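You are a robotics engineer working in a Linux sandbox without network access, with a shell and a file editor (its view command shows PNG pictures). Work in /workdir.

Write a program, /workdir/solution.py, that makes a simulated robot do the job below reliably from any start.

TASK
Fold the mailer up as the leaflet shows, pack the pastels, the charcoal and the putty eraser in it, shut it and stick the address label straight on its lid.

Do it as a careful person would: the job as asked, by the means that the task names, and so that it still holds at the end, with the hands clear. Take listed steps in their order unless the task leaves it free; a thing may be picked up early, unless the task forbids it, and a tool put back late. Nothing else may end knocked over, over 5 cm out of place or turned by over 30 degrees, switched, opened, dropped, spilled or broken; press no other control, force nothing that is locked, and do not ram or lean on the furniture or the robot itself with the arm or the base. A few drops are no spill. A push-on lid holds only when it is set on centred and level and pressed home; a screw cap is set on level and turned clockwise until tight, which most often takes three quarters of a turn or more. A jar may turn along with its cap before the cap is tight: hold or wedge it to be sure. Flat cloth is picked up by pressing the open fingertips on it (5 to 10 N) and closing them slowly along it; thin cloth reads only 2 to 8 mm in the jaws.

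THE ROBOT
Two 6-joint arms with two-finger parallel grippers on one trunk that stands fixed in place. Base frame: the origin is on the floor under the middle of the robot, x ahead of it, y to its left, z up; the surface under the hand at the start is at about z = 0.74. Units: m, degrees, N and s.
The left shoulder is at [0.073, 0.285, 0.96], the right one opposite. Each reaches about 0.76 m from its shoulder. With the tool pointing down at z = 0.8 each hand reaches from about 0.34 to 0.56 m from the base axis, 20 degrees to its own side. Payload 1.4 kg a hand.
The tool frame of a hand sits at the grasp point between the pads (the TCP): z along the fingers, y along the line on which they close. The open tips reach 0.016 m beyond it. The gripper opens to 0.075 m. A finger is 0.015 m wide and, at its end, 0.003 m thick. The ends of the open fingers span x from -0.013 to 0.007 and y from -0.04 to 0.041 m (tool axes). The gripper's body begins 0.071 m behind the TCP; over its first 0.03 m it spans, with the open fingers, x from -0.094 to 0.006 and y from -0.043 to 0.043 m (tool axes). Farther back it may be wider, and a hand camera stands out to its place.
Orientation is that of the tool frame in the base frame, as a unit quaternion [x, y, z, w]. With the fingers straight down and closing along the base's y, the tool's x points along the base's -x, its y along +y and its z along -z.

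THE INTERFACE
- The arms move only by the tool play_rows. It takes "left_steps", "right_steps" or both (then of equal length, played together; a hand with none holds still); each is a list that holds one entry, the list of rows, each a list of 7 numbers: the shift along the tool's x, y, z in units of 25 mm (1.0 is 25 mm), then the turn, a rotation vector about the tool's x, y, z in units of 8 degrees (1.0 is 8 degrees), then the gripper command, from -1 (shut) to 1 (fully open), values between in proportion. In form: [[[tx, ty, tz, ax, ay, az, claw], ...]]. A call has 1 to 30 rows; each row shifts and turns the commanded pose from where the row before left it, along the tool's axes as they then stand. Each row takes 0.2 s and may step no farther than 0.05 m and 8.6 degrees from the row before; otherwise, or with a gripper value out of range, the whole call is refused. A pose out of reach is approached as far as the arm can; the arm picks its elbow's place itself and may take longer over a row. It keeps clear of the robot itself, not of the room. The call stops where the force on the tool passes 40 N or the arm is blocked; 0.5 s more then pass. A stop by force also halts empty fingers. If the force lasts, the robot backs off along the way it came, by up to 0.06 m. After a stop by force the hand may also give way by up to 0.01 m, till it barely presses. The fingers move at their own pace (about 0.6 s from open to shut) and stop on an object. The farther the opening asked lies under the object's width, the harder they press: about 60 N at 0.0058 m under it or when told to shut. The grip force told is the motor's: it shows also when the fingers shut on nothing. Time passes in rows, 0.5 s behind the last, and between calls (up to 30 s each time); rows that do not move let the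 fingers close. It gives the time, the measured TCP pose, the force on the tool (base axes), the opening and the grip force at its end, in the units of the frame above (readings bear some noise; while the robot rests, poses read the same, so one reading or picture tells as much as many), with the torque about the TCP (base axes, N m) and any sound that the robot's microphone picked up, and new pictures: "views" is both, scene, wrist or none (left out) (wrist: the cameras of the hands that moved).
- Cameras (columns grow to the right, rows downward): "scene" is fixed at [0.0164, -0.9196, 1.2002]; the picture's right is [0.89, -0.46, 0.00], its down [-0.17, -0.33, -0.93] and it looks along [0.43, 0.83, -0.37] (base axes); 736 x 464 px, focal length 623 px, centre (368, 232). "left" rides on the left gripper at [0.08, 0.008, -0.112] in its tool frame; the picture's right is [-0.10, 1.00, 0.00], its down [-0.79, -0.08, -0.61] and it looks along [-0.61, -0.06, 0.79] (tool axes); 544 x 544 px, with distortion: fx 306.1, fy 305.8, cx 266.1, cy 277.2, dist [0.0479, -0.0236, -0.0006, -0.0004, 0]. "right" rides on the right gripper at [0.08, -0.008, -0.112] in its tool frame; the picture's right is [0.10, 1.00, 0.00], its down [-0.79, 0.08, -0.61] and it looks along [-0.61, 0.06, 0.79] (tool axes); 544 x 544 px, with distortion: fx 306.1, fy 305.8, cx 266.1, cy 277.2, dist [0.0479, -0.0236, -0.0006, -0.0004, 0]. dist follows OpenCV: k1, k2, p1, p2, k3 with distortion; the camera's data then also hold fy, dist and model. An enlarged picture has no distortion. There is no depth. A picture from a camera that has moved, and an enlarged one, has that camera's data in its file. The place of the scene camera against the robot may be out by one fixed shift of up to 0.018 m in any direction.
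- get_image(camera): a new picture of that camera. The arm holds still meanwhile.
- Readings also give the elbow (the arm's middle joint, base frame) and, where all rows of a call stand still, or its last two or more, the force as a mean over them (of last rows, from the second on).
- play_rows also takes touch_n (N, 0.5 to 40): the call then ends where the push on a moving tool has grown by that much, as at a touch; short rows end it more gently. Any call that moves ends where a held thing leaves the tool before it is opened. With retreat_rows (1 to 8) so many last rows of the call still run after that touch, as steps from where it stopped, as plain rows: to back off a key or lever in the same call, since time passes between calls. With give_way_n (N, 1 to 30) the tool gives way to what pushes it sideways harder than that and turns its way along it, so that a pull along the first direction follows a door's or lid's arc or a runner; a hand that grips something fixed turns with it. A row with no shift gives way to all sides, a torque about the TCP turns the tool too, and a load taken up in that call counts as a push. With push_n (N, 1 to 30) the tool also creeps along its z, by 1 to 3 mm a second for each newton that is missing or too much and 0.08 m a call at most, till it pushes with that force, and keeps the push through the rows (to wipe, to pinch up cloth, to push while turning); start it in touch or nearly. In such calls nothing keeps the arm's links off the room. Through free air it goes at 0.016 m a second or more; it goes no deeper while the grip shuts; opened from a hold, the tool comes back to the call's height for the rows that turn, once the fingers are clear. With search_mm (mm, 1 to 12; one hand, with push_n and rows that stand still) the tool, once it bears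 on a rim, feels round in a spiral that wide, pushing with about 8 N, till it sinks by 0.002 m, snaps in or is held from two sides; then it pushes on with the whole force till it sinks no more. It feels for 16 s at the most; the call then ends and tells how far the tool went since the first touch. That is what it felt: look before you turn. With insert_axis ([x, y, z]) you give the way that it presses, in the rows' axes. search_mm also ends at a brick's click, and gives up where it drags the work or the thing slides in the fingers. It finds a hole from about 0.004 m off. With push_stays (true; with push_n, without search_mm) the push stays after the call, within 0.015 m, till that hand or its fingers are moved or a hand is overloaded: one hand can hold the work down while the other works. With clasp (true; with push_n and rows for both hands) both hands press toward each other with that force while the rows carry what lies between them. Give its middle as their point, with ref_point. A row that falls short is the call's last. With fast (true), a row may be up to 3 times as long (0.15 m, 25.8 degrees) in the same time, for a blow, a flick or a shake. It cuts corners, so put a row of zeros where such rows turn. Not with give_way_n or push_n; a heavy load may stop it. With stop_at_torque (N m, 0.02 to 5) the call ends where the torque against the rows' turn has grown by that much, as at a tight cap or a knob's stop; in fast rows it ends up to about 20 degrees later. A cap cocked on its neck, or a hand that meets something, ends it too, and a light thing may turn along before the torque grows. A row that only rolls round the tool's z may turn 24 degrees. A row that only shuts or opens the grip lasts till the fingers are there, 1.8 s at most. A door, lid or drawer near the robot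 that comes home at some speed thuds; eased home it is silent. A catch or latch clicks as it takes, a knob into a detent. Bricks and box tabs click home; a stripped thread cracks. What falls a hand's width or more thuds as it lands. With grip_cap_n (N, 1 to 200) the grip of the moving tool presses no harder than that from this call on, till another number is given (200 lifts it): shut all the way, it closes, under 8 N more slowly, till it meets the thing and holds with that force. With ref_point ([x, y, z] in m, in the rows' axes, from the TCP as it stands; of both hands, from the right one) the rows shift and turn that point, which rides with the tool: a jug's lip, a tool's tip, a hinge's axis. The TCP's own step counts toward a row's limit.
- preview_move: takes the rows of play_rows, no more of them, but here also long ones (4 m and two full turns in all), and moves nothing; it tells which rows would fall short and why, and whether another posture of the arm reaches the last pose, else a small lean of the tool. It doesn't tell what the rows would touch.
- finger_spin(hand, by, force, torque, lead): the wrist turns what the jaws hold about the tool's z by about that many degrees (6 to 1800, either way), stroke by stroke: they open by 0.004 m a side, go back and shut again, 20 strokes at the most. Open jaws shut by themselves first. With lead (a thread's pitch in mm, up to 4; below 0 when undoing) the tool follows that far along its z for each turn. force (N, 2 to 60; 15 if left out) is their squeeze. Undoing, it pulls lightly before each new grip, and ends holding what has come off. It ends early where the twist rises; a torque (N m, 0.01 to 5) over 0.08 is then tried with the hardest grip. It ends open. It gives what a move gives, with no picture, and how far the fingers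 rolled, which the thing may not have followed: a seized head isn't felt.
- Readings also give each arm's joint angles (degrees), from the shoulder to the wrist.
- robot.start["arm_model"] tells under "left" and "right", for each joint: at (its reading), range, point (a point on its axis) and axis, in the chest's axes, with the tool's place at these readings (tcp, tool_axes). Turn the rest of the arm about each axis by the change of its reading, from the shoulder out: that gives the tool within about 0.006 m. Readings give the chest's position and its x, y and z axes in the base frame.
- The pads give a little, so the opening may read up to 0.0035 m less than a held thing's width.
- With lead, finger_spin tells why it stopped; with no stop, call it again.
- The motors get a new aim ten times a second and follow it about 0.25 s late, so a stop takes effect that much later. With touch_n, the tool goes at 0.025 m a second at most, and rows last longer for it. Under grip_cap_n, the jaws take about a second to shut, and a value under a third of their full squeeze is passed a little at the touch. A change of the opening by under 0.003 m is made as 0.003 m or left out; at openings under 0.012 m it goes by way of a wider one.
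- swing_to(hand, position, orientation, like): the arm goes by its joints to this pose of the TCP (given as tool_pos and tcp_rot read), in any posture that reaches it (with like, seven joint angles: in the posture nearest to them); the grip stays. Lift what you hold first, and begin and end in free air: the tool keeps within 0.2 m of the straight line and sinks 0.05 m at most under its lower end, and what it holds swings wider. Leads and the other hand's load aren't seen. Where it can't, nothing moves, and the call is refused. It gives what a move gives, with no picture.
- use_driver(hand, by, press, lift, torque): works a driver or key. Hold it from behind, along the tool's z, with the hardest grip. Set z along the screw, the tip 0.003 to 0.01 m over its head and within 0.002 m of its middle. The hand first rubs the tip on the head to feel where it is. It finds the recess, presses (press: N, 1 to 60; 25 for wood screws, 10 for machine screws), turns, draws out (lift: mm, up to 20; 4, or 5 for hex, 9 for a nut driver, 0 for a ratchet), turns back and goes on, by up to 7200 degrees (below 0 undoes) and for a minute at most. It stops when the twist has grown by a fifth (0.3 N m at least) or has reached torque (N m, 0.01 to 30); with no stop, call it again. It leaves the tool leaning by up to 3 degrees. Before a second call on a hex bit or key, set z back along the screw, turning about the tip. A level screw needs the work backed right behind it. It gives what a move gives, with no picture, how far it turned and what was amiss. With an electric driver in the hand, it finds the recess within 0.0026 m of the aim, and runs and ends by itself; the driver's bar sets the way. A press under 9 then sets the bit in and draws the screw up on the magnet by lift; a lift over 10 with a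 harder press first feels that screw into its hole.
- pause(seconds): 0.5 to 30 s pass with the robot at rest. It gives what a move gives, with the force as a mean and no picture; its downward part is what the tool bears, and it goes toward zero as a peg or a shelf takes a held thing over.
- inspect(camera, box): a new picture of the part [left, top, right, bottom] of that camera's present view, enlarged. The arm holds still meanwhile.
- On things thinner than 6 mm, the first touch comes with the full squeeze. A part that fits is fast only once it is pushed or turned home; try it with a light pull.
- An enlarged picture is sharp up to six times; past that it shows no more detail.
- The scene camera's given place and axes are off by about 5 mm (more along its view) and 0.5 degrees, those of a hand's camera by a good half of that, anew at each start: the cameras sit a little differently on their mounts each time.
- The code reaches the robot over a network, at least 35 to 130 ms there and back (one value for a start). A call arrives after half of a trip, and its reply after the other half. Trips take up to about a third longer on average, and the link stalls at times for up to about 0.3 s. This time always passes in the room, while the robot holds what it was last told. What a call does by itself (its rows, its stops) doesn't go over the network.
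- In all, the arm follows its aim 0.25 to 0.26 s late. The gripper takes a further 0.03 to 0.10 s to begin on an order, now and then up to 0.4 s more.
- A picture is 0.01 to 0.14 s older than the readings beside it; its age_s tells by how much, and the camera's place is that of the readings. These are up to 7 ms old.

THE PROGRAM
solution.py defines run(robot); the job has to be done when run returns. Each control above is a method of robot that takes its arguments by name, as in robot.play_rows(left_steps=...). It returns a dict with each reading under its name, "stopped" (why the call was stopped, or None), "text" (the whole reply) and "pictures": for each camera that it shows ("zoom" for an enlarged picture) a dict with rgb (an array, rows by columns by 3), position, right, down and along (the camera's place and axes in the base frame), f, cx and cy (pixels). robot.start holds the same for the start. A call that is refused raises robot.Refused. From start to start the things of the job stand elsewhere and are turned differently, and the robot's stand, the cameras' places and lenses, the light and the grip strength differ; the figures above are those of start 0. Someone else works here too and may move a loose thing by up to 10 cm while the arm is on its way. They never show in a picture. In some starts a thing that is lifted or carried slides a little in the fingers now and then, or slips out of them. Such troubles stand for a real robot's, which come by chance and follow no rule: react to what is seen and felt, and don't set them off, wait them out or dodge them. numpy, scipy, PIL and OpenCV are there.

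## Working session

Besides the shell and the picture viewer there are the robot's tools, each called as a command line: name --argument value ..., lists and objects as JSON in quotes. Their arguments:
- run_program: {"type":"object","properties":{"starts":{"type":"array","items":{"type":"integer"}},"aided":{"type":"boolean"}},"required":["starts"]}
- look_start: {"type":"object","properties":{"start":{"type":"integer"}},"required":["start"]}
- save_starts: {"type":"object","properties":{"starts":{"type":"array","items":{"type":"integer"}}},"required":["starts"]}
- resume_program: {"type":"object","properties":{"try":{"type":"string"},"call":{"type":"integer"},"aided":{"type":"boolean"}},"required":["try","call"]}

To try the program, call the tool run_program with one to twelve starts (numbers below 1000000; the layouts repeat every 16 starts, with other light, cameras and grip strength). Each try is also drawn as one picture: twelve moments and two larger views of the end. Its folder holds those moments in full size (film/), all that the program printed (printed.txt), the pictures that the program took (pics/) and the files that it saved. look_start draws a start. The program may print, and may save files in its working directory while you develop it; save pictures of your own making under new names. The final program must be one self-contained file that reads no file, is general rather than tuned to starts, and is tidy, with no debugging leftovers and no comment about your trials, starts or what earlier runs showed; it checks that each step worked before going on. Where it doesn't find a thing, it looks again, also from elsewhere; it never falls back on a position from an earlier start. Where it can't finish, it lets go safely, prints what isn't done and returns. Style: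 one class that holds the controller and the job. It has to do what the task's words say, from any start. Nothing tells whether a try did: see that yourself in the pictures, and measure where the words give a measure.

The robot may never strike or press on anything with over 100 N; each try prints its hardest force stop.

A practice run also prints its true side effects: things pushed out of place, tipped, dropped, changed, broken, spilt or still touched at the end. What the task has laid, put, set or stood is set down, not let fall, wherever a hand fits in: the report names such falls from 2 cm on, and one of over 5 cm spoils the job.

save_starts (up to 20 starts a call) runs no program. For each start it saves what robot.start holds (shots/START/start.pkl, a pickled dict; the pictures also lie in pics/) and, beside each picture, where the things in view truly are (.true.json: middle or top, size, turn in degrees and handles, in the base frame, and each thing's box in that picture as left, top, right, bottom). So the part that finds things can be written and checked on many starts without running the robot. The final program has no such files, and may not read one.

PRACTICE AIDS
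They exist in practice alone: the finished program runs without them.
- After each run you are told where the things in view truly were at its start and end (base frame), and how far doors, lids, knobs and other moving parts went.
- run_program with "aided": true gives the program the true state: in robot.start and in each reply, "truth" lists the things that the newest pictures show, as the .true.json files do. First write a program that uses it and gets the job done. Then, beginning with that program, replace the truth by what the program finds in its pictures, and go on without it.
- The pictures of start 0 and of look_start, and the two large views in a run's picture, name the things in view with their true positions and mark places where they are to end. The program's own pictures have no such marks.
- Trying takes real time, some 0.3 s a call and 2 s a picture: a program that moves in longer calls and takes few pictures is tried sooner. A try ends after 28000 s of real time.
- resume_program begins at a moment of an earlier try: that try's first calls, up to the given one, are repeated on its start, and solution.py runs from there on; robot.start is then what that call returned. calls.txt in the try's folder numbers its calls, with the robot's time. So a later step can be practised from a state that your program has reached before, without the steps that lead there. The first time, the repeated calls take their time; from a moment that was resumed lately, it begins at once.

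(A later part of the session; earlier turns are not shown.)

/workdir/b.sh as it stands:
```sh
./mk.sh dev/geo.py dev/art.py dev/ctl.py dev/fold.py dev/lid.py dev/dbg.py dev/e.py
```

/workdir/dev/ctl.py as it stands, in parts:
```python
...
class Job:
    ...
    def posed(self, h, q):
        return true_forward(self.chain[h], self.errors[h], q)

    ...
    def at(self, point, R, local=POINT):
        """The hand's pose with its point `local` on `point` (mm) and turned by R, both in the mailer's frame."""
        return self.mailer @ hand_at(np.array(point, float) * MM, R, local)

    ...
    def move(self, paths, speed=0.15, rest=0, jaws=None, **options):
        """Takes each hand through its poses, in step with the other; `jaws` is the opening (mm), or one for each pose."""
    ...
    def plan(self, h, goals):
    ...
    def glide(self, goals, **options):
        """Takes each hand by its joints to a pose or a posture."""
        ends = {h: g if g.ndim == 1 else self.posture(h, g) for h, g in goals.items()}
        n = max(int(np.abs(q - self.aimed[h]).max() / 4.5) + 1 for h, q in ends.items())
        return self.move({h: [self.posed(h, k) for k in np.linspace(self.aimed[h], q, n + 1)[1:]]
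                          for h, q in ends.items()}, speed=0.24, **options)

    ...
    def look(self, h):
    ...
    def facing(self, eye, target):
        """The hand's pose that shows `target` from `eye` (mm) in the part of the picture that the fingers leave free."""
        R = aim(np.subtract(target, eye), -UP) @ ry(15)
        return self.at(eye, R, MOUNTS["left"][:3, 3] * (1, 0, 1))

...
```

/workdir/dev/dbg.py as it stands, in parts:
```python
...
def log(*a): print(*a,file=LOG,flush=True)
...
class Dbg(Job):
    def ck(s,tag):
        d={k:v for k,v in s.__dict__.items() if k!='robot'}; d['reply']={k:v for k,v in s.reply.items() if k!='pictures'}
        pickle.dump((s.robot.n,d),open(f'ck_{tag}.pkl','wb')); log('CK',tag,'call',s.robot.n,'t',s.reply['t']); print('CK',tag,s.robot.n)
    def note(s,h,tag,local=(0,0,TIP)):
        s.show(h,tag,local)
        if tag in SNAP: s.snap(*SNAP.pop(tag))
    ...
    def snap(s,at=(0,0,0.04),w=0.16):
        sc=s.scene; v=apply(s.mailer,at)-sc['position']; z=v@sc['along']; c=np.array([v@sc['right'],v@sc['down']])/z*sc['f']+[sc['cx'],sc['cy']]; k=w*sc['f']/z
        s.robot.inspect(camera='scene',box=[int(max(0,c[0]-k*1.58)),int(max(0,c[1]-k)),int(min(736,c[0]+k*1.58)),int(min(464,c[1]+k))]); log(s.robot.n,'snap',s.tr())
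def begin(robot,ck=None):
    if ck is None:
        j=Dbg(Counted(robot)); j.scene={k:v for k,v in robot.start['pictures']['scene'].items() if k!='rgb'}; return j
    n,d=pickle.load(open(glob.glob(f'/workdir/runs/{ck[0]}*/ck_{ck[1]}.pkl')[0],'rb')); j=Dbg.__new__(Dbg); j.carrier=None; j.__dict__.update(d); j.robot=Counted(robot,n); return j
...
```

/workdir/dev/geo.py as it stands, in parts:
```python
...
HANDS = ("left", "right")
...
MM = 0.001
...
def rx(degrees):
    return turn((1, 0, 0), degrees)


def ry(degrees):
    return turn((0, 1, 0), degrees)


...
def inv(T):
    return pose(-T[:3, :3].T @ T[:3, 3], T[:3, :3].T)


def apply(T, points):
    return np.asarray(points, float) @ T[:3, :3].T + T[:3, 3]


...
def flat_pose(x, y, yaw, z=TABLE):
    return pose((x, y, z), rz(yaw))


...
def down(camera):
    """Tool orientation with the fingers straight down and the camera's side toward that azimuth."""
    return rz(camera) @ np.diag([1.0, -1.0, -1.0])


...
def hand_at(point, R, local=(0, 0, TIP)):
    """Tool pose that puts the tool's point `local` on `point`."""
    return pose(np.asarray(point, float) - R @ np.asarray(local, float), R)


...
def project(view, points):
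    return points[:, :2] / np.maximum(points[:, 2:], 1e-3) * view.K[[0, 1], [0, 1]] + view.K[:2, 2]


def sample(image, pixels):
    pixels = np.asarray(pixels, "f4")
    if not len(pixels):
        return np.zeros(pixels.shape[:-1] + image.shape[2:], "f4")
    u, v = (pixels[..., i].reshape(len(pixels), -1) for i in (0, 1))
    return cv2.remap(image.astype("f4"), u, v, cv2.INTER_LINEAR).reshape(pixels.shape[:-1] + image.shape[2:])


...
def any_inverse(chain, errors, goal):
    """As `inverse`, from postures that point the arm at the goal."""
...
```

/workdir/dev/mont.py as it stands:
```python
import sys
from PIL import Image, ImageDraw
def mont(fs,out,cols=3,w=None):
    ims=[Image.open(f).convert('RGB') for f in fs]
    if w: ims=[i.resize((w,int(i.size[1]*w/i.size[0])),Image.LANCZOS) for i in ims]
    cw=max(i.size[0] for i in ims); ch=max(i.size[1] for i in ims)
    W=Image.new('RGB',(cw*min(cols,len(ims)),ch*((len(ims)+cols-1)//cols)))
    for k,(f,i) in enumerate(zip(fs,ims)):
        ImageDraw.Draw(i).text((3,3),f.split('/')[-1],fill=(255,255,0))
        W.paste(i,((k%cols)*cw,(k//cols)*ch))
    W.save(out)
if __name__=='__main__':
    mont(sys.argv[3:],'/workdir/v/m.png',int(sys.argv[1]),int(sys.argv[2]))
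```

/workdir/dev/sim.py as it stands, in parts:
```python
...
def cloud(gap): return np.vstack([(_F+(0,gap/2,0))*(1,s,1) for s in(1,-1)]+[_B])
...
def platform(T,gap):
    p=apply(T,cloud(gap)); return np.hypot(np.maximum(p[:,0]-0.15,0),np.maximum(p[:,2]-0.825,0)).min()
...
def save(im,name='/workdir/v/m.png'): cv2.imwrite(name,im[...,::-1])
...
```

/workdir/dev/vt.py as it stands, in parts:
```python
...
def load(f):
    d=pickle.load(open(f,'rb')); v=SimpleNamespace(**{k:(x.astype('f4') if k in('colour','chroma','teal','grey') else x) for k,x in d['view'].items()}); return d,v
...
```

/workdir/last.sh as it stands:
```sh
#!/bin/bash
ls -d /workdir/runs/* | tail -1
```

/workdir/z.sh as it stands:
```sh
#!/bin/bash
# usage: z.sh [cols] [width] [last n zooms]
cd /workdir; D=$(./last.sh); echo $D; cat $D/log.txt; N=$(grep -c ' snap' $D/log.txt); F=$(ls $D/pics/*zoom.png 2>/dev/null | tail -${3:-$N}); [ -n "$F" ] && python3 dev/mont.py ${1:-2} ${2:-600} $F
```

resume_program --try "060_start13" --call 321 --aided true

```text
start 13: the program ran to its end; ended at 965 s after 23 calls; force stops 0; side effects: none; picture: runs/062_start13/film.png
truly, at the start (base frame, m): mailer middle [0.376, 0.023, 0.741], turned -99.0 degrees; pastels middle [0.502, -0.299, 0.757], turned -73.0 degrees; mailer inside top [0.38, 0.023, 0.743], turned -99.0 degrees; charcoal middle [0.429, -0.317, 0.756], turned -79.0 degrees; putty eraser middle [0.369, -0.342, 0.756], turned -68.0 degrees; label middle [0.398, 0.38, 0.815], turned -90.0 degrees; mailer front wall middle [0.283, 0.038, 0.741], turned to 0.0 degrees (shut 90.0, open 0.0); mailer right inner wall middle [0.343, -0.185, 0.741], turned to 0.0 degrees (shut 90.0, open 0.0); mailer right wall top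 middle [0.349, -0.147, 0.741], turned to 0.0 degrees (shut 90.0, open 0.0); mailer left front ear middle [0.303, 0.158, 0.741], turned to -0.0 degrees (shut 90.0, open 0.0); mailer right outer wall middle [0.355, -0.109, 0.741], turned to -0.0 degrees (shut 90.0, open 0.0); mailer right front ear middle [0.265, -0.082, 0.741], turned to -0.0 degrees (shut 90.0, open 0.0); picking board middle [0.439, -0.315, 0.744], turned -76.0 degrees; mailer left outer wall middle [0.397, 0.156, 0.741], turned to -0.0 degrees (shut 90.0, open 0.0); mailer right back ear middle [0.449, -0.111, 0.741], turned to 0.0 degrees (shut 90.0, open 0.0); mailer left wall top middle [0.403, 0.194, 0.741], turned to 0.0 degrees (shut 90.0, open 0.0)
truly, at the end (base frame, m): mailer middle [0.387, 0.001, 0.741], turned -88.0 degrees; pastels middle [0.502, -0.299, 0.757], turned -73.0 degrees; mailer inside top [0.391, 0.001, 0.743], turned -88.0 degrees; charcoal middle [0.429, -0.317, 0.756], turned -79.0 degrees; putty eraser middle [0.369, -0.342, 0.756], turned -68.0 degrees; label middle [0.398, 0.38, 0.815], turned -90.0 degrees; label feeder middle [0.424, 0.379, 0.777], turned -90.0 degrees; picking board middle [0.439, -0.315, 0.744], turned -76.0 degrees; mailer right wall top middle [0.391, -0.094, 0.813], turned to 87.5 degrees (shut 90.0, open 0.0); mailer left wall top middle [0.383, 0.096, 0.813], turned to 84.3 degrees (shut 90.0, open 0.0); mailer right front ear middle [0.358, -0.096, 0.776], turned to 89.5 degrees (shut 90.0, open 0.0); mailer right outer wall middle [0.391, -0.098, 0.777], turned to 89.6 degrees (shut 90.0, open 0.0); mailer left front ear middle [0.35, 0.094, 0.776], turned to 89.7 degrees (shut 90.0, open 0.0); mailer left outer wall middle [0.383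, 0.099, 0.777], turned to 89.6 degrees (shut 90.0, open 0.0); mailer right inner wall middle [0.391, -0.091, 0.778], turned to 91.9 degrees (shut 90.0, open 0.0); mailer left inner wall middle [0.383, 0.092, 0.778], turned to 95.1 degrees (shut 90.0, open 0.0)
truly, parts that move: mailer front wall turns from 90 (shut) to 0 (open) degrees: 0 at the start, 0 to 89.5 on the way, 89.4 at the end; mailer right inner wall turns from 90 (shut) to 0 (open) degrees: 0 at the start, 0 to 91.9 on the way, 91.9 at the end; mailer right wall top turns from 90 (shut) to 0 (open) degrees: 0 at the start, 0 to 87.6 on the way, 87.5 at the end; mailer left front ear turns from 90 (shut) to 0 (open) degrees: -0 at the start, -0 to 89.7 on the way, 89.7 at the end; mailer right outer wall turns from 90 (shut) to 0 (open) degrees: -0 at the start, -0 to 89.6 on the way, 89.6 at the end; mailer right front ear turns from 90 (shut) to 0 (open) degrees: -0 at the start, -0 to 89.5 on the way, 89.5 at the end; mailer left outer wall turns from 90 (shut) to 0 (open) degrees: -0 at the start, -0 to 89.6 on the way, 89.6 at the end; mailer right back ear turns from 90 (shut) to 0 (open) degrees: 0 at the start, 0 to 89.5 on the way, 89.5 at the end
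CK home 344
```

```bash
cd /workdir && ./z.sh 2 600
```

```text
/workdir/runs/062_start13
324 lowered r p -3.7,-18.7,179.6 d -1,-1,2 F -3,3,0 g0 M(0.385,0.003,0.742,-91.0,t0) back=91 lid=19 tuck=74
327 backed l p 3.7,39.4,122.7 d 2,-4,2 F 2,7,1 g0 M(0.381,0.002,0.741,-91.0,t0) lid=17 tuck=75
328 tuck42 l p 3.3,32.8,99.9 d 1,-0,-3 F -0,-1,3 g0 M(0.38,0.002,0.741,-91.0,t0) lid=40 tuck=83
328 tuck r p -3.9,-54.8,138.2 d 1,-1,-2 F -0,-0,3 g0 
329 tuck43 l p 4.4,33.1,97.1 d -7,-25,-7 F 1,8,7 g0 M(0.384,0.0,0.742,-90.0,t1) lid=45 tuck=115
329 tuck r p 2.2,-36.0,118.1 d 3,7,7 F 4,-11,4 g0 
330 tuck66 l p 4.2,29.4,85.9 d -10,-17,-9 F 0,5,8 g0 M(0.388,-0.002,0.742,-88.0,t0) front=90 lid=66
330 tuck r p 5.5,-42.0,80.7 d -4,9,15 F 1,-6,2 g0 
331 tuck68 l p 5.0,31.1,87.4 d -3,-8,-4 F 2,4,4 g0 M(0.388,-0.002,0.741,-88.0,t0) tuck=105
331 tuck r p 2.0,-49.4,81.4 d -1,3,4 F -1,-2,3 g0 
332 tucked l p 3.7,32.3,85.2 d -12,-2,-12 F 1,1,9 g0 lid=67
333 snap 
335 down r p 1.0,-37.5,70.7 d -1,-4,-3 F 1,-0,5 g0 M(0.387,0.001,0.741,-88.0,t0) lid=91 tuck=88
336 home r p 7.2,-40.8,60.9 d 24,-37,-26 F 1,-5,23 g0 
337 home r p 7.2,-40.7,60.9 d 24,-37,-26 F 1,-4,24 g0 
338 free r p 3.1,-36.1,149.5 d 4,-5,0 F -1,-1,-2 g0 
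341 SEE r 0.85/383 mv 9.2,1.7,3.2 err 5,3,0 lid=85(92) tuck=91(88)
343 later r p 334.5,-92.1,215.8 d 0,-1,2 F -1,-4,-2 g0 
344 snap 
CK home call 344 t 965.1
```

View /workdir/v/m.png

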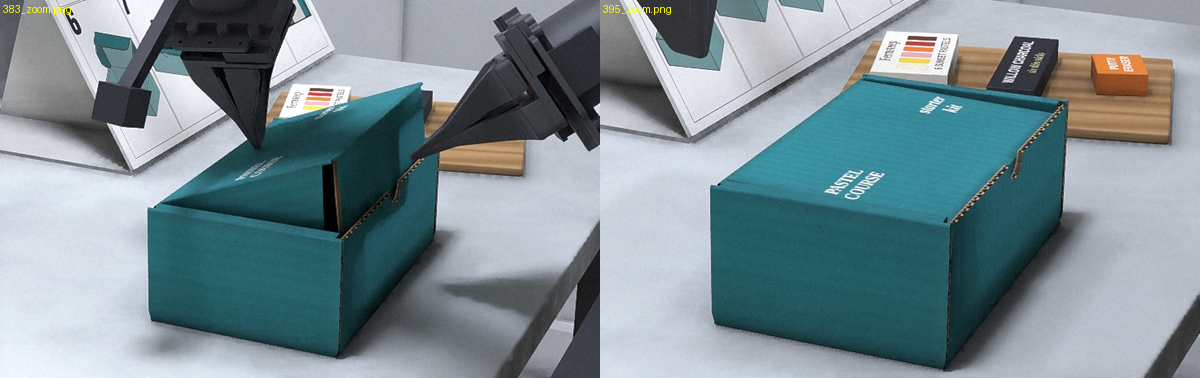

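```bash
cd /workdir
mkdir -p bak && cp -r dev bak/dev_062
cat > /tmp/d.py <<'E'
exec(open('/workdir/dev/sim.py').read())
d=pickle.load(open('/workdir/runs/062_start13/view_341.pkl','rb')); v=SimpleNamespace(**d['view'])
M=d['mailer']@flat_pose(0.0092,0.0017,3.2,0)
xs=np.arange(-110,110,0.4)*MM; ys=np.arange(70,-70,-0.4)*MM
gx,gy=np.meshgrid(xs,ys); P=apply(inv(v.T)@M,np.stack([gx,gy,gx*0+0.073],-1).reshape(-1,3))
im=sample(v.colour.astype('f4'),project(v,P).reshape(*gx.shape,2)).clip(0,255).astype('u1')
for x in range(-100,101,20): cv2.line(im,(int((x+110)/0.4),0),(int((x+110)/0.4),10),(255,0,0))
save(im)
E
python3 /tmp/d.py; ls v | head -40; python3 - <<'E'
import json
t=json.load(open('/workdir/shots/13/pics/000_scene.true.json')) if __import__('os').path.exists('/workdir/shots/13/pics/000_scene.true.json') else None
import glob; print(glob.glob('/workdir/shots/13/**',recursive=True))
E
```

```text
leaf.png
m.png
scenes0.png
scenes1.png
['/workdir/shots/13/', '/workdir/shots/13/start.pkl', '/workdir/shots/13/pics', '/workdir/shots/13/pics/000_scene.png', '/workdir/shots/13/pics/000_left.json', '/workdir/shots/13/pics/000_left.png', '/workdir/shots/13/pics/000_scene.json', '/workdir/shots/13/pics/000_scene.true.json', '/workdir/shots/13/pics/000_right.true.json', '/workdir/shots/13/pics/000_right.png', '/workdir/shots/13/pics/000_left.true.json', '/workdir/shots/13/pics/000_right.json']
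```

View /workdir/v/m.png

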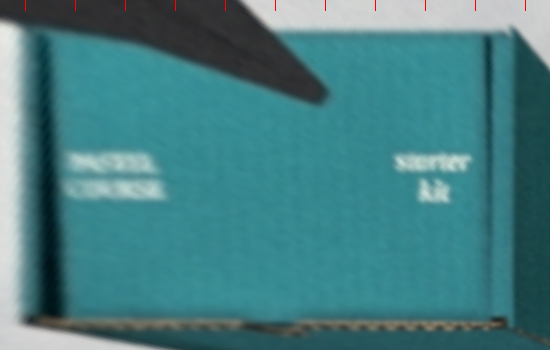

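```bash
cd /workdir && python3 - <<'E'
import json,glob
seen=set()
for f in glob.glob('shots/*/pics/*.true.json'):
    t=json.load(open(f))
    t=t if isinstance(t,list) else t.get('things',t)
    for k in t:
        if k['name'] not in seen:
            seen.add(k['name'])
            if not k['name'].startswith('mailer ') or 'inside' in k['name']: print(k)
print(sorted(seen))
import cv2; print(cv2.imread('v/leaf.png').shape)
E
```

```text
{'name': 'mailer', 'centre': [0.345, 0.098, 0.741], 'size': [0.196, 0.118, 0.003], 'yaw': -106.0, 'tilt': 0, 'foot_top_z': [0.74, 0.743], 'box': [221, 222, 343, 329]}
{'name': 'pastels', 'centre': [0.501, -0.347, 0.757], 'size': [0.1, 0.052, 0.018], 'yaw': -96.0, 'tilt': 0, 'foot_top_z': [0.748, 0.766], 'box': [513, 282, 581, 340]}
{'name': 'mailer inside', 'top': [0.349, 0.097, 0.743], 'size': [0.152, 0.091], 'yaw': -106.0}
{'name': 'charcoal', 'centre': [0.427, -0.336, 0.756], 'size': [0.125, 0.032, 0.016], 'yaw': -102.0, 'tilt': 0, 'foot_top_z': [0.748, 0.764], 'box': [487, 312, 560, 376]}
{'name': 'putty eraser', 'centre': [0.362, -0.336, 0.756], 'size': [0.046, 0.034, 0.016], 'yaw': -91.0, 'tilt': 0, 'foot_top_z': [0.748, 0.764], 'box': [490, 361, 525, 394]}
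{'name': 'label', 'centre': [0.398, 0.43, 0.815], 'size': [0.076, 0.114, 0.0], 'yaw': -90.0, 'tilt': 0, 'foot_top_z': [0.814, 0.816], 'box': [127, 172, 143, 180]}
{'name': 'picking board', 'centre': [0.437, -0.337, 0.744], 'size': [0.17, 0.22, 0.008], 'yaw': -99.0, 'tilt': 0, 'foot_top_z': [0.74, 0.748], 'box': [447, 266, 600, 425]}
{'name': 'label feeder', 'centre': [0.474, 0.33, 0.777], 'size': [0.12, 0.118, 0.075], 'yaw': -90.0, 'tilt': 0, 'foot_top_z': [0.74, 0.815], 'box': [159, 176, 238, 232]}
{'name': 'folded orange t-shirt', 'centre': [0.472, 0.535, 0.771], 'size': [0.215, 0.244, 0.021], 'yaw': -89.0, 'tilt': 0, 'foot_top_z': [0.761, 0.781], 'box': [103, 173, 204, 203]}
['charcoal', 'folded orange t-shirt', 'label', 'label feeder', 'mailer', 'mailer back wall', 'mailer front wall', 'mailer inside', 'mailer leaflet', 'mailer left back ear', 'mailer left front ear', 'mailer left inner wall', 'mailer left lid wing', 'mailer left outer wall', 'mailer left wall top', 'mailer lid', 'mailer right back ear', 'mailer right front ear', 'mailer right inner wall', 'mailer right lid wing', 'mailer right outer wall', 'mailer right wall top', 'pastels', 'picking board', 'putty eraser']
(1000, 1500, 3)
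```

View /workdir/v/leaf.png

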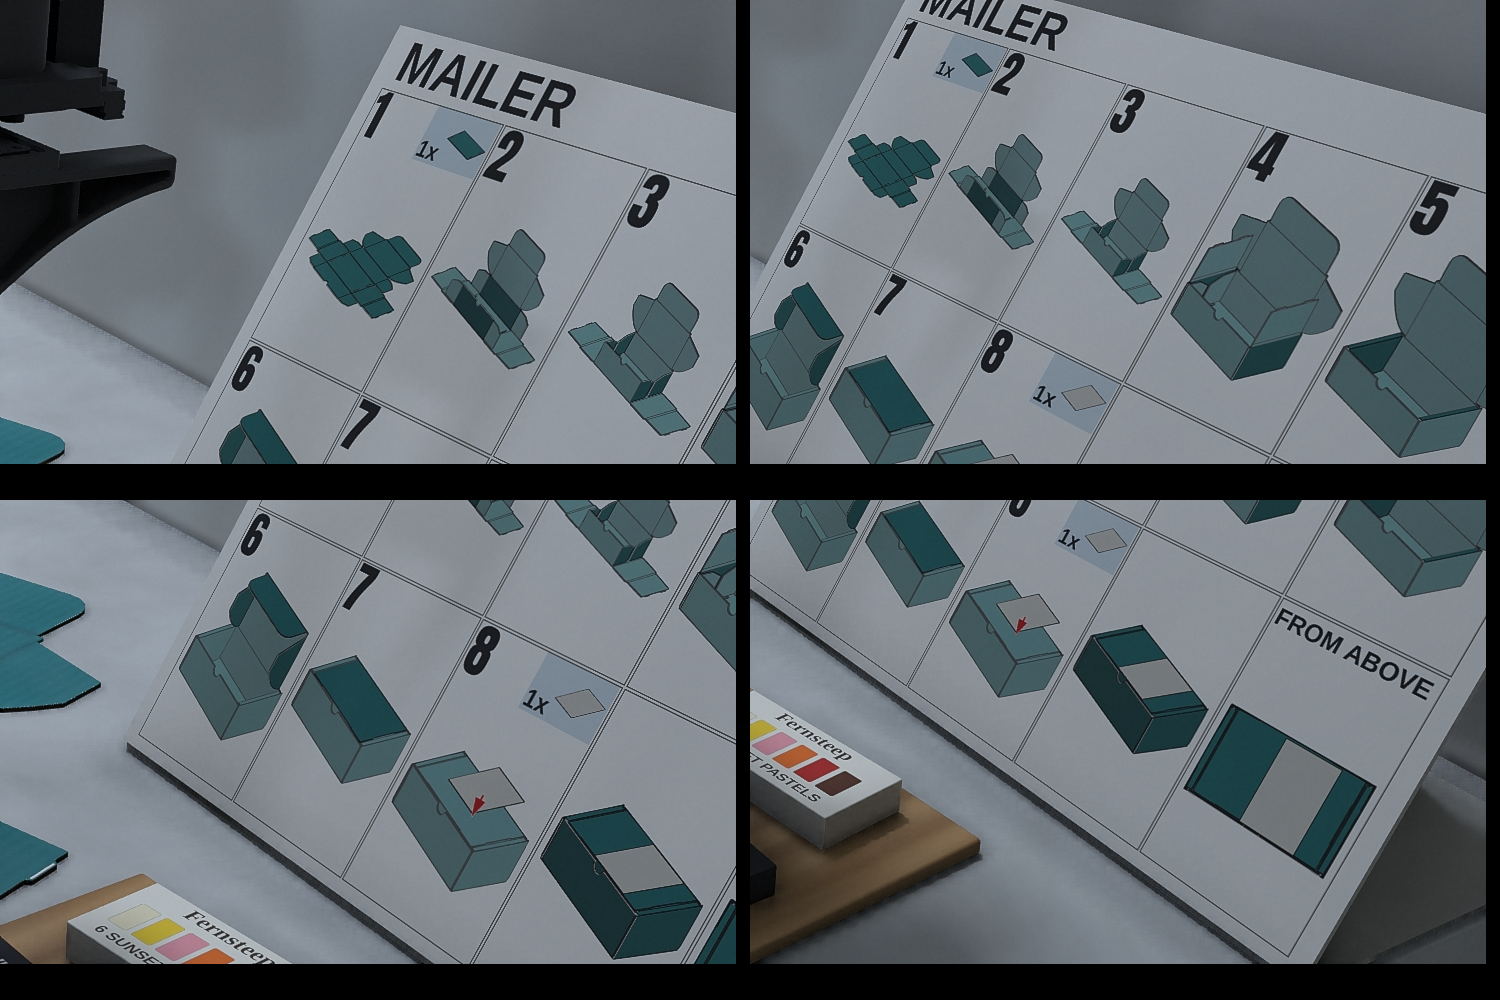

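```bash
cd /workdir && cat > dev/t6.py <<'E'
__name__='x'; exec(open('/workdir/dev/t3.py').read())
L={}
for s in range(16):
    for f in glob.glob(f'/workdir/shots/{s}/pics/*.true.json'):
        for k in json.load(open(f)):
            if k['name']=='label': L[s]=k['centre'][:2]
            if k['name']=='label feeder': L.setdefault(s,[round(k['centre'][0]-0.026,3),k['centre'][1]])
print(L); print(CH['left'].limits.T, CH['left'].points)
for lx,ly in sorted(set(map(tuple,L.values()))):
    M=flat_pose(lx,ly,-90); out=[]
    for h in HANDS:
      for az in (180,0):
        best=None
        for pitch in (90,75,60,50,40,30,20):
            for lean in (0,20,-20,40,-40,60,-60,80,-80):
                T=M@hand_at(np.array([np.sign(lean)*min(abs(lean)/3,25),-45,75])*MM,rx(pitch)@ry(lean)@down(az))
                q,m=ik(h,T)
                if m>6 and platform(T,0.02)>0.02:
                    c=apply(T,cloud(0.02)); d=min(np.linalg.norm((c-(0.06,y,0.93))*(1,1,0.7),axis=1).min() for y in (0.3,-0.3))
                    if d>0.09: best=(pitch,lean,int(m),int(d*1000)); break
            if best: break
        out.append(f'{h[0]}{az}:{best}')
    print((lx,ly),*out)
E
python3 dev/t6.py
```

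```text
Traceback (most recent call last):
  File "/workdir/dev/t6.py", line 6, in <module>
    if k['name']=='label': L[s]=k['centre'][:2]
       ~^^^^^^^^
TypeError: string indices must be integers, not 'str'
```

```bash
cd /workdir && sed -i "s/for k in json.load(open(f)):/for k in json.load(open(f))['things']:/" dev/t6.py && python3 dev/t6.py
```

```text
{0: [0.348, 0.33], 1: [0.348, 0.48], 2: [0.348, 0.28], 3: [0.398, 0.43], 4: [0.348, 0.43], 5: [0.298, 0.38], 6: [0.348, 0.43], 7: [0.448, 0.33], 8: [0.398, 0.43], 9: [0.348, 0.38], 10: [0.298, 0.33], 11: [0.398, 0.38], 12: [0.298, 0.38], 13: [0.398, 0.38], 14: [0.448, 0.43], 15: [0.298, 0.38]}
[[-148.  -88.    2.  -88.    2. -118.]
 [ 173.  118.  175.   88.  178.  118.]] [[0.06  0.3   0.919]
 [0.074 0.286 0.96 ]
 [0.128 0.235 1.213]
 [0.31  0.061 1.197]
 [0.339 0.033 1.124]
 [0.31  0.06  1.088]]
(0.298, 0.33) l180:(40, 60, 32, 92) l0:(60, -60, 14, 123) r180:None r0:(40, 60, 53, 95)
(0.298, 0.38) l180:(60, 80, 10, 102) l0:(50, -60, 7, 168) r180:None r0:(40, 80, 33, 108)
(0.348, 0.28) l180:(60, 40, 21, 93) l0:(60, -60, 19, 121) r180:(90, 80, 7, 201) r0:(75, 80, 6, 187)
(0.348, 0.33) l180:(60, 60, 18, 117) l0:(60, -40, 21, 99) r180:(90, 80, 17, 168) r0:(90, 80, 11, 162)
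(0.348, 0.38) l180:(60, 40, 6, 90) l0:(90, 80, 7, 149) r180:(90, 80, 28, 144) r0:(90, 80, 22, 149)
(0.348, 0.43) l180:(75, 80, 6, 133) l0:(90, 80, 9, 152) r180:(90, 80, 23, 134) r0:(90, 80, 28, 152)
(0.348, 0.48) l180:(50, 60, 13, 129) l0:(60, 0, 22, 130) r180:None r0:None
(0.398, 0.38) l180:(60, 40, 14, 133) l0:(75, -40, 10, 167) r180:(90, 60, 27, 143) r0:(90, 60, 28, 168)
(0.398, 0.43) l180:(60, 40, 6, 158) l0:(75, -40, 12, 203) r180:(90, 60, 20, 144) r0:(90, 80, 23, 198)
(0.448, 0.33) l180:(75, 40, 12, 169) l0:(75, -40, 12, 181) r180:(90, 20, 28, 178) r0:(90, 40, 28, 166)
(0.448, 0.43) l180:(75, 60, 9, 189) l0:(75, -20, 20, 196) r180:None r0:None
```

```bash
cd /workdir && cat >> dev/dbg.py <<'E'
def thing(j,name):
    for t in j.robot.truth:
        if t['name']==name: return t
def lab(j,tag,name='label'):
    t=thing(j,name); log(j.robot.n,tag,t and {k:v for k,v in t.items() if k not in('name','box')})
def preview(j,h,T):
    q,m=any_inverse(j.chain[h],j.errors[h],T)
    if m<5: return None
    steps=j.plan(h,[j.posed(h,k) for k in np.linspace(j.aimed[h],q,13)[1:]])[0]
    r=j.robot.preview_move(**{h+'_steps':[[np.r_[s[:3]/0.025,np.degrees(s[3:])/8,0.0].tolist() for s in steps]]})
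    return m,r['text']
E
cat > dev/e.py <<'E'
def exp(robot):
    j=begin(robot,('062_start13','home')); j.robot.truth=robot.start['truth']; h='left'; texts={}
    for lx,ly in ((0.298,0.33),(0.298,0.38),(0.348,0.28)):
        for az in (180,0):
            for pitch in (30,40,50):
                out=[]
                for lean in (-60,-40,-20,0,20,40):
                    r=preview(j,h,flat_pose(lx,ly,-90)@hand_at(np.array([lean/4,-40,80])*MM,rx(pitch)@ry(lean)@down(az)))
                    if r: k=''.join(c for c in r[1].split('\n')[0][:70] if not c.isdigit()); texts.setdefault(k,r[1][:300]); out.append(f'{lean}:{int(r[0])}#{list(texts).index(k)}')
                log(lx,ly,az,pitch,*out)
    for i,t in enumerate(texts.values()): log(i,t)
    box=j.mailer; j.mailer=flat_pose(0.400,0.379,-90)
    j.glide({h:j.facing((0,-130,290),(0,0,75))},jaws=75,rest=2); j.look(h); lab(j,'start')
    R=rx(45)@down(180)
    j.glide({h:j.at((0,-75,125),R)},jaws=40); j.move({h:j.at((0,-38,78),R)},speed=0.05,rest=1); lab(j,'around'); j.snap((0,-0.02,0.08),0.06); j.ck('around')
    j.move({h:[j.at((0,-39,80),R),j.at((0,-40,82),R)]},jaws=[20,0],speed=0.01,rest=3); j.note(h,'pinch'); lab(j,'pinched'); j.snap((0,-0.02,0.08),0.06)
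    j.move({h:j.at((0,-42,105),R)},speed=0.03,rest=1); j.note(h,'up'); lab(j,'up'); j.snap((0,-0.0,0.09),0.07)
    j.move({h:j.at((0,-45,200),R)},speed=0.05,rest=1); j.note(h,'up'); lab(j,'up'); j.snap((0,-0.0,0.16),0.09); j.look(h); j.ck('held')
E
./b.sh
```

```text
built
```

resume_program --try "062_start13" --call 344 --aided true

```text
start 13: the program ran to its end; ended at 985 s after 56 calls; force stops 0; side effects: kit label is still touched; picture: runs/063_start13/film.png
truly, at the start (base frame, m): mailer middle [0.376, 0.023, 0.741], turned -99.0 degrees; pastels middle [0.502, -0.299, 0.757], turned -73.0 degrees; mailer inside top [0.38, 0.023, 0.743], turned -99.0 degrees; charcoal middle [0.429, -0.317, 0.756], turned -79.0 degrees; putty eraser middle [0.369, -0.342, 0.756], turned -68.0 degrees; label middle [0.398, 0.38, 0.815], turned -90.0 degrees; mailer front wall middle [0.283, 0.038, 0.741], turned to 0.0 degrees (shut 90.0, open 0.0); mailer right inner wall middle [0.343, -0.185, 0.741], turned to 0.0 degrees (shut 90.0, open 0.0); mailer right wall top middle [0.349, -0.147, 0.741], turned to 0.0 degrees (shut 90.0, open 0.0); mailer left front ear middle [0.303, 0.158, 0.741], turned to -0.0 degrees (shut 90.0, open 0.0); mailer right outer wall middle [0.355, -0.109, 0.741], turned to -0.0 degrees (shut 90.0, open 0.0); mailer right front ear middle [0.265, -0.082, 0.741], turned to -0.0 degrees (shut 90.0, open 0.0); picking board middle [0.439, -0.315, 0.744], turned -76.0 degrees; mailer left outer wall middle [0.397, 0.156, 0.741], turned to -0.0 degrees (shut 90.0, open 0.0); mailer right back ear middle [0.449, -0.111, 0.741], turned to 0.0 degrees (shut 90.0, open 0.0); mailer left wall top middle [0.403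, 0.194, 0.741], turned to 0.0 degrees (shut 90.0, open 0.0)
truly, at the end (base frame, m): mailer middle [0.387, 0.001, 0.741], turned -88.0 degrees; pastels middle [0.502, -0.299, 0.757], turned -73.0 degrees; charcoal middle [0.429, -0.317, 0.756], turned -79.0 degrees; putty eraser middle [0.369, -0.342, 0.756], turned -68.0 degrees; label middle [0.379, 0.383, 0.907], turned -90.0 degrees; label feeder middle [0.424, 0.38, 0.777], turned -90.0 degrees; picking board middle [0.439, -0.315, 0.744], turned -76.0 degrees; folded orange t-shirt middle [0.422, 0.585, 0.771], turned -89.0 degrees; folded orange t-shirt middle [0.431, 0.578, 0.75], turned -91.0 degrees; mailer right wall top middle [0.391, -0.094, 0.813], turned to 87.5 degrees (shut 90.0, open 0.0); mailer right front ear middle [0.358, -0.096, 0.776], turned to 89.5 degrees (shut 90.0, open 0.0); mailer right outer wall middle [0.391, -0.098, 0.777], turned to 89.6 degrees (shut 90.0, open 0.0); mailer left wall top middle [0.383, 0.096, 0.813], turned to 84.3 degrees (shut 90.0, open 0.0); mailer right inner wall middle [0.391, -0.091, 0.778], turned to 91.9 degrees (shut 90.0, open 0.0); mailer right lid wing middle [0.392, -0.086, 0.784], turned to 91.3 degrees (shut 90.0, open 0.0); mailer left outer wall middle [0.383, 0.099, 0.777], turned to 89.6 degrees (shut 90.0, open 0.0)
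truly, parts that move: mailer front wall turns from 90 (shut) to 0 (open) degrees: 0 at the start, 0 to 89.5 on the way, 89.4 at the end; mailer right inner wall turns from 90 (shut) to 0 (open) degrees: 0 at the start, 0 to 91.9 on the way, 91.9 at the end; mailer right wall top turns from 90 (shut) to 0 (open) degrees: 0 at the start, 0 to 87.6 on the way, 87.5 at the end; mailer left front ear turns from 90 (shut) to 0 (open) degrees: -0 at the start, -0 to 89.7 on the way, 89.7 at the end; mailer right outer wall turns from 90 (shut) to 0 (open) degrees: -0 at the start, -0 to 89.6 on the way, 89.6 at the end; mailer right front ear turns from 90 (shut) to 0 (open) degrees: -0 at the start, -0 to 89.5 on the way, 89.5 at the end; mailer left outer wall turns from 90 (shut) to 0 (open) degrees: -0 at the start, -0 to 89.6 on the way, 89.6 at the end; mailer right back ear turns from 90 (shut) to 0 (open) degrees: 0 at the start, 0 to 89.5 on the way, 89.5 at the end
CK around 393
CK held 400
```

```bash
cd /workdir && ./z.sh 2 600; D=$(./last.sh); python3 dev/mont.py 3 480 $(ls $D/pics/*zoom.png | tail -4) $(ls $D/pics/*left.png | tail -2)
```

```text
/workdir/runs/063_start13
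0.298 0.33 180 30 20:9#0 40:24#0
0.298 0.33 180 40 40:20#0
0.298 0.33 180 50 40:17#0
0.298 0.33 0 30 -60:17#0 -40:39#0 -20:21#0 0:8#0
0.298 0.33 0 40 -60:17#0 -40:36#0 -20:16#0
0.298 0.33 0 50 -60:15#0 -40:29#0 -20:12#1
0.298 0.38 180 30 40:13#0
0.298 0.38 180 40 40:7#0
0.298 0.38 180 50
0.298 0.38 0 30 -60:7#0 -40:32#0 -20:32#0 0:15#0
0.298 0.38 0 40 -60:6#0 -40:34#0 -20:28#0 0:8#0
0.298 0.38 0 50 -40:32#0 -20:25#1
0.348 0.28 180 30 -20:11#0 0:13#0 20:24#0 40:42#0
0.348 0.28 180 40 20:17#0 40:36#0
0.348 0.28 180 50 20:10#0 40:29#0
0.348 0.28 0 30 -60:29#0 -40:34#0 -20:19#0 0:11#0 20:9#0
0.348 0.28 0 40 -60:25#0 -40:29#0 -20:11#0
0.348 0.28 0 50 -60:20#0 -40:25#0
0 every row is in reach
1 left hand would fall short: row 12 (row 12: the arm would meet the robot's body; short by 0.005 m and 4.0 degrees; no clear posture reaches the last pose from here; it does with the tool turned by [-10.0, -2.0, -11.0] degrees about the base axes)
390 start {'centre': [0.398, 0.38, 0.815], 'size': [0.076, 0.114, 0.0], 'yaw': -90.0, 'tilt': 0, 'foot_top_z': [0.814, 0.816]}
392 around {'centre': [0.398, 0.38, 0.815], 'size': [0.076, 0.114, 0.0], 'yaw': -90.0, 'tilt': 0, 'foot_top_z': [0.814, 0.816]}
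393 snap 
CK around call 393 t 977.9
394 pinch l p -1.7,-31.3,94.6 d 2,-9,-13 F 2,-4,5 g0 
394 pinched {'centre': [0.406, 0.381, 0.828], 'size': [0.076, 0.114, 0.0], 'yaw': -91.0, 'tilt': 0, 'foot_top_z': [0.815, 0.84]}
395 snap 
396 up l p -0.7,-39.2,108.6 d 1,-3,-4 F 0,1,-3 g0 
396 up {'centre': [0.398, 0.379, 0.835], 'size': [0.076, 0.114, 0.0], 'yaw': -91.0, 'tilt': 18, 'foot_top_z': [0.815, 0.855]}
397 snap 
398 up l p -2.1,-43.6,203.0 d 2,-1,-3 F 1,1,-3 g0 
398 up {'centre': [0.379, 0.383, 0.907], 'size': [0.076, 0.114, 0.0], 'yaw': -90.0, 'tilt': 56, 'foot_top_z': [0.862, 0.953]}
399 snap 
CK held call 400 t 984.4
```

View /workdir/v/m.png

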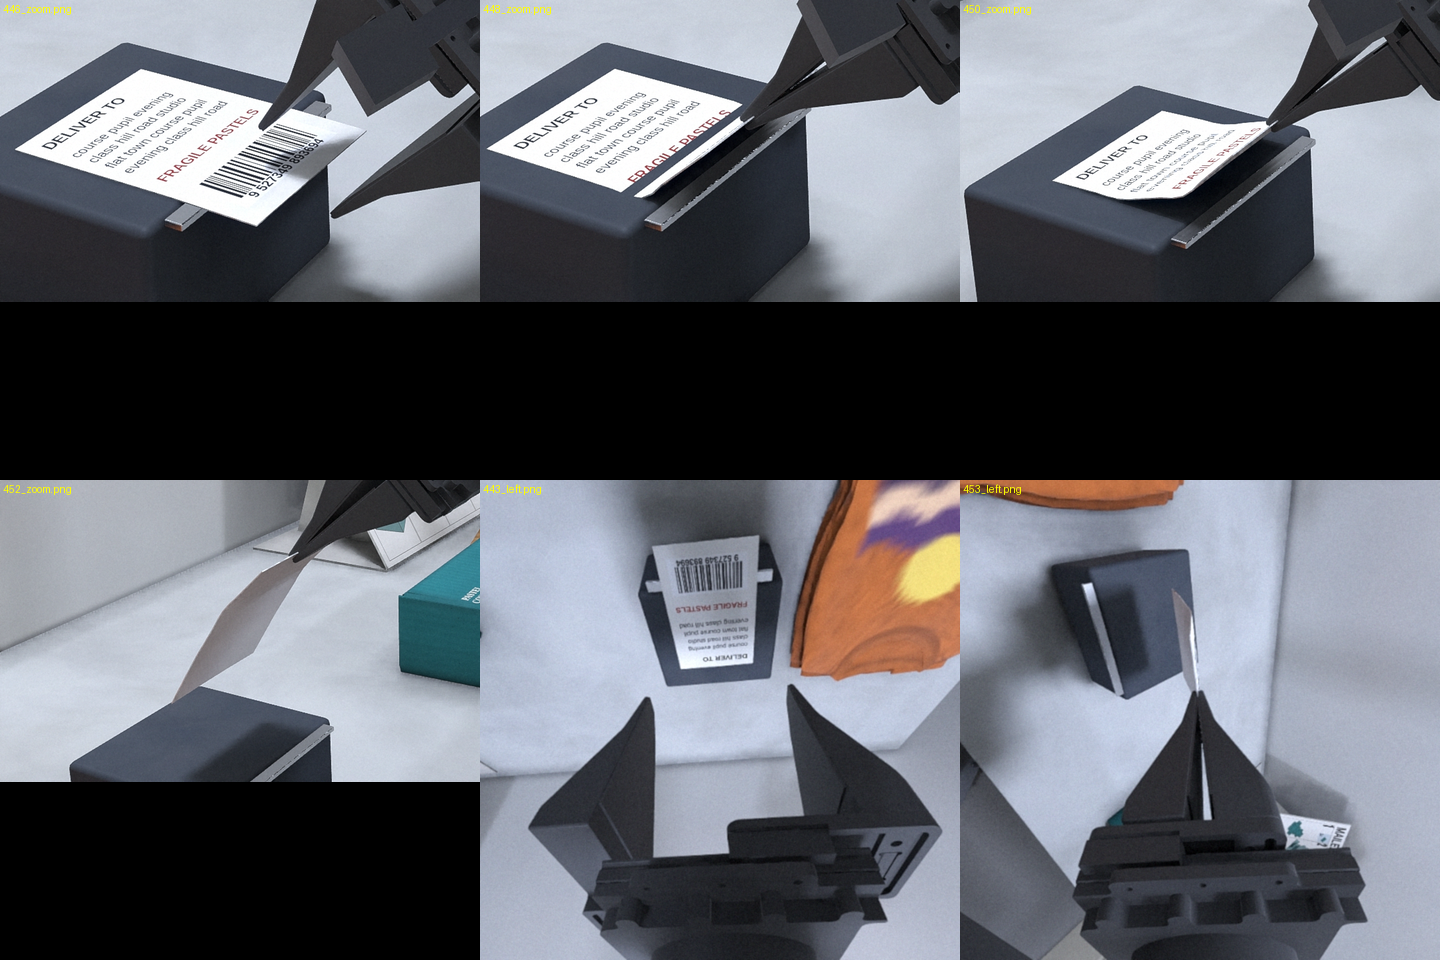

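```bash
cd /workdir
cat > /tmp/d.py <<'E'
__name__='x'; exec(open('/workdir/dev/t3.py').read())
LS=[(0.298, 0.33),(0.298, 0.38),(0.348, 0.28),(0.348, 0.33),(0.348, 0.38),(0.348, 0.43),(0.348, 0.48),(0.398, 0.38),(0.398, 0.43),(0.448, 0.33),(0.448, 0.43)]
h='left'
for lean in (-25,-32,-40):
  for pitch in (45,52,60,68):
    R=rx(pitch)@ry(lean)@down(0)
    a=[min(int(ik(h,flat_pose(*p,-90)@hand_at(np.array(k)*MM,R))[1]) for k in ((0,-40,78),(0,-40,190),(-20,-65,100))) for p in LS]
    b=[min(int(ik(h,flat_pose(*p,-90)@hand_at(np.array(k)*MM,R))[1]) for k in ((13,-38,80),(13,5,170),(-10,-80,100))) for p in ((0.39,0),(0.39,0.06),(0.42,0.0))]
    print(lean,pitch,a,b)
E
python3 /tmp/d.py
```

```text
-25 45 [17, 30, 10, 21, 33, 34, 26, 38, 37, 35, 38] [-5, 2, -2]
-25 52 [16, 29, 5, 17, 30, 31, 28, 32, 31, 31, 32] [-2, 3, 0]
-25 60 [15, 26, 1, 14, 25, 25, 25, 25, 24, 26, 26] [1, 0, 4]
-25 68 [15, 19, 0, 11, 18, 17, 18, 18, 17, 22, 19] [-2, -23, 0]
-32 45 [25, 23, 16, 28, 34, 24, 15, 34, 32, 35, 34] [-1, 5, 1]
-32 52 [24, 23, 12, 25, 29, 26, 16, 29, 29, 31, 29] [1, 2, 3]
-32 60 [23, 22, 8, 23, 23, 24, 16, 23, 23, 26, 23] [5, -6, 7]
-32 68 [18, 19, 6, 16, 16, 18, 12, 16, 16, 20, 16] [-11, -30, -5]
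-40 45 [23, 15, 24, 31, 23, 13, 3, 31, 19, 30, 24] [1, 5, 3]
-40 52 [23, 14, 21, 26, 25, 13, 3, 26, 22, 26, 26] [4, 3, 6]
-40 60 [22, 12, 18, 20, 22, 12, 1, 20, 21, 20, 20] [-1, -12, 4]
-40 68 [19, 8, 15, 15, 17, 8, -3, 14, 16, 15, 14] [-17, -32, -10]
```

```bash
cd /workdir && cat > /tmp/d.py <<'E'
__name__='x'; exec(open('/workdir/dev/t3.py').read())
LS=[(0.298, 0.33),(0.298, 0.38),(0.348, 0.28),(0.348, 0.33),(0.348, 0.38),(0.348, 0.43),(0.348, 0.48),(0.398, 0.38),(0.398, 0.43),(0.448, 0.33),(0.448, 0.43)]
h='left'; BS=((0.39,0,-90),(0.39,0.04,-90),(0.39,0.08,-90),(0.39,0.0,-102),(0.39,0.04,-102))
for az,leans in ((0,(-20,-30)),(180,(0,15,30,45,55))):
 for lean in leans:
  for pitch in (42,50,58):
    R=rx(pitch)@ry(lean)@down(az)
    a=[min(int(ik(h,flat_pose(*p,-90)@hand_at(np.array(k)*MM,R))[1]) for k in ((0,-40,78),(0,-40,190),(0,-65,100))) for p in LS]
    b=[min(int(ik(h,flat_pose(*p)@hand_at(np.array(k)*MM,R))[1]) for k in ((13,-38,80),(13,5,170),(13,-75,100))) for p in BS]
    print(az,lean,pitch,a,b)
E
python3 /tmp/d.py
```

```text
0 -20 42 [14, 26, 7, 17, 29, 39, 32, 33, 42, 30, 44] [-11, -6, -1, 4, 9]
0 -20 50 [11, 24, 1, 13, 25, 35, 35, 28, 35, 24, 37] [-8, -4, 0, 6, 10]
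0 -20 58 [9, 23, -3, 9, 22, 27, 27, 24, 28, 18, 31] [-4, 0, 2, 8, 6]
0 -30 42 [23, 24, 15, 26, 35, 26, 18, 38, 33, 39, 38] [-5, -1, 4, 8, 13]
0 -30 50 [22, 25, 10, 23, 31, 29, 20, 31, 31, 33, 31] [-2, 1, 4, 10, 10]
0 -30 58 [21, 25, 6, 21, 25, 26, 20, 25, 25, 28, 25] [1, 5, 1, 12, 7]
180 0 42 [-163, -132, 2, -156, 0, -119, -113, 7, 5, 16, 10] [49, 49, 46, 52, 43]
180 0 50 [-167, -130, -4, -158, -139, -125, -113, -142, 4, 8, 11] [41, 41, 42, 47, 37]
180 0 58 [-161, -128, -11, -158, -140, -126, -114, -144, -130, 1, 6] [33, 34, 35, 40, 32]
180 15 42 [-2, -158, 11, 3, -155, -139, -123, 7, 7, 20, 17] [28, 37, 43, 44, 45]
180 15 50 [-8, -160, 6, -3, -155, -140, -128, -154, 0, 13, 10] [36, 36, 36, 37, 37]
180 15 58 [-15, -161, 1, -10, -154, -141, -131, -154, -144, 7, 5] [28, 28, 28, 30, 30]
180 30 42 [8, -2, 24, 13, 3, -151, -136, 12, 8, 28, 19] [-99, 7, 18, 18, 29]
180 30 50 [5, -8, 21, 8, -2, -151, -139, 6, 2, 22, 14] [-99, 12, 24, 27, 31]
180 30 58 [2, -12, 18, 3, -8, -151, -140, 1, -1, 17, 9] [0, 14, 25, 25, 25]
180 45 42 [22, 9, 29, 26, 14, 4, 0, 22, 15, 30, 26] [-99, -99, -15, -99, -99]
180 45 50 [21, 6, 26, 24, 10, 0, -3, 17, 10, 26, 22] [-99, -99, -13, -99, 0]
180 45 58 [21, 4, 21, 20, 6, -3, -21, 13, 7, 22, 18] [-99, -99, -99, -99, 2]
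180 55 42 [22, 19, 16, 25, 23, 11, 5, 23, 22, 23, 27] [-99, -99, -99, -99, -99]
180 55 50 [22, 18, 16, 21, 19, 8, 2, 20, 18, 19, 26] [-99, -99, -99, -99, -99]
180 55 58 [21, 16, 15, 16, 15, 5, -11, 16, 15, 15, 25] [-99, -99, -99, -99, -99]
```

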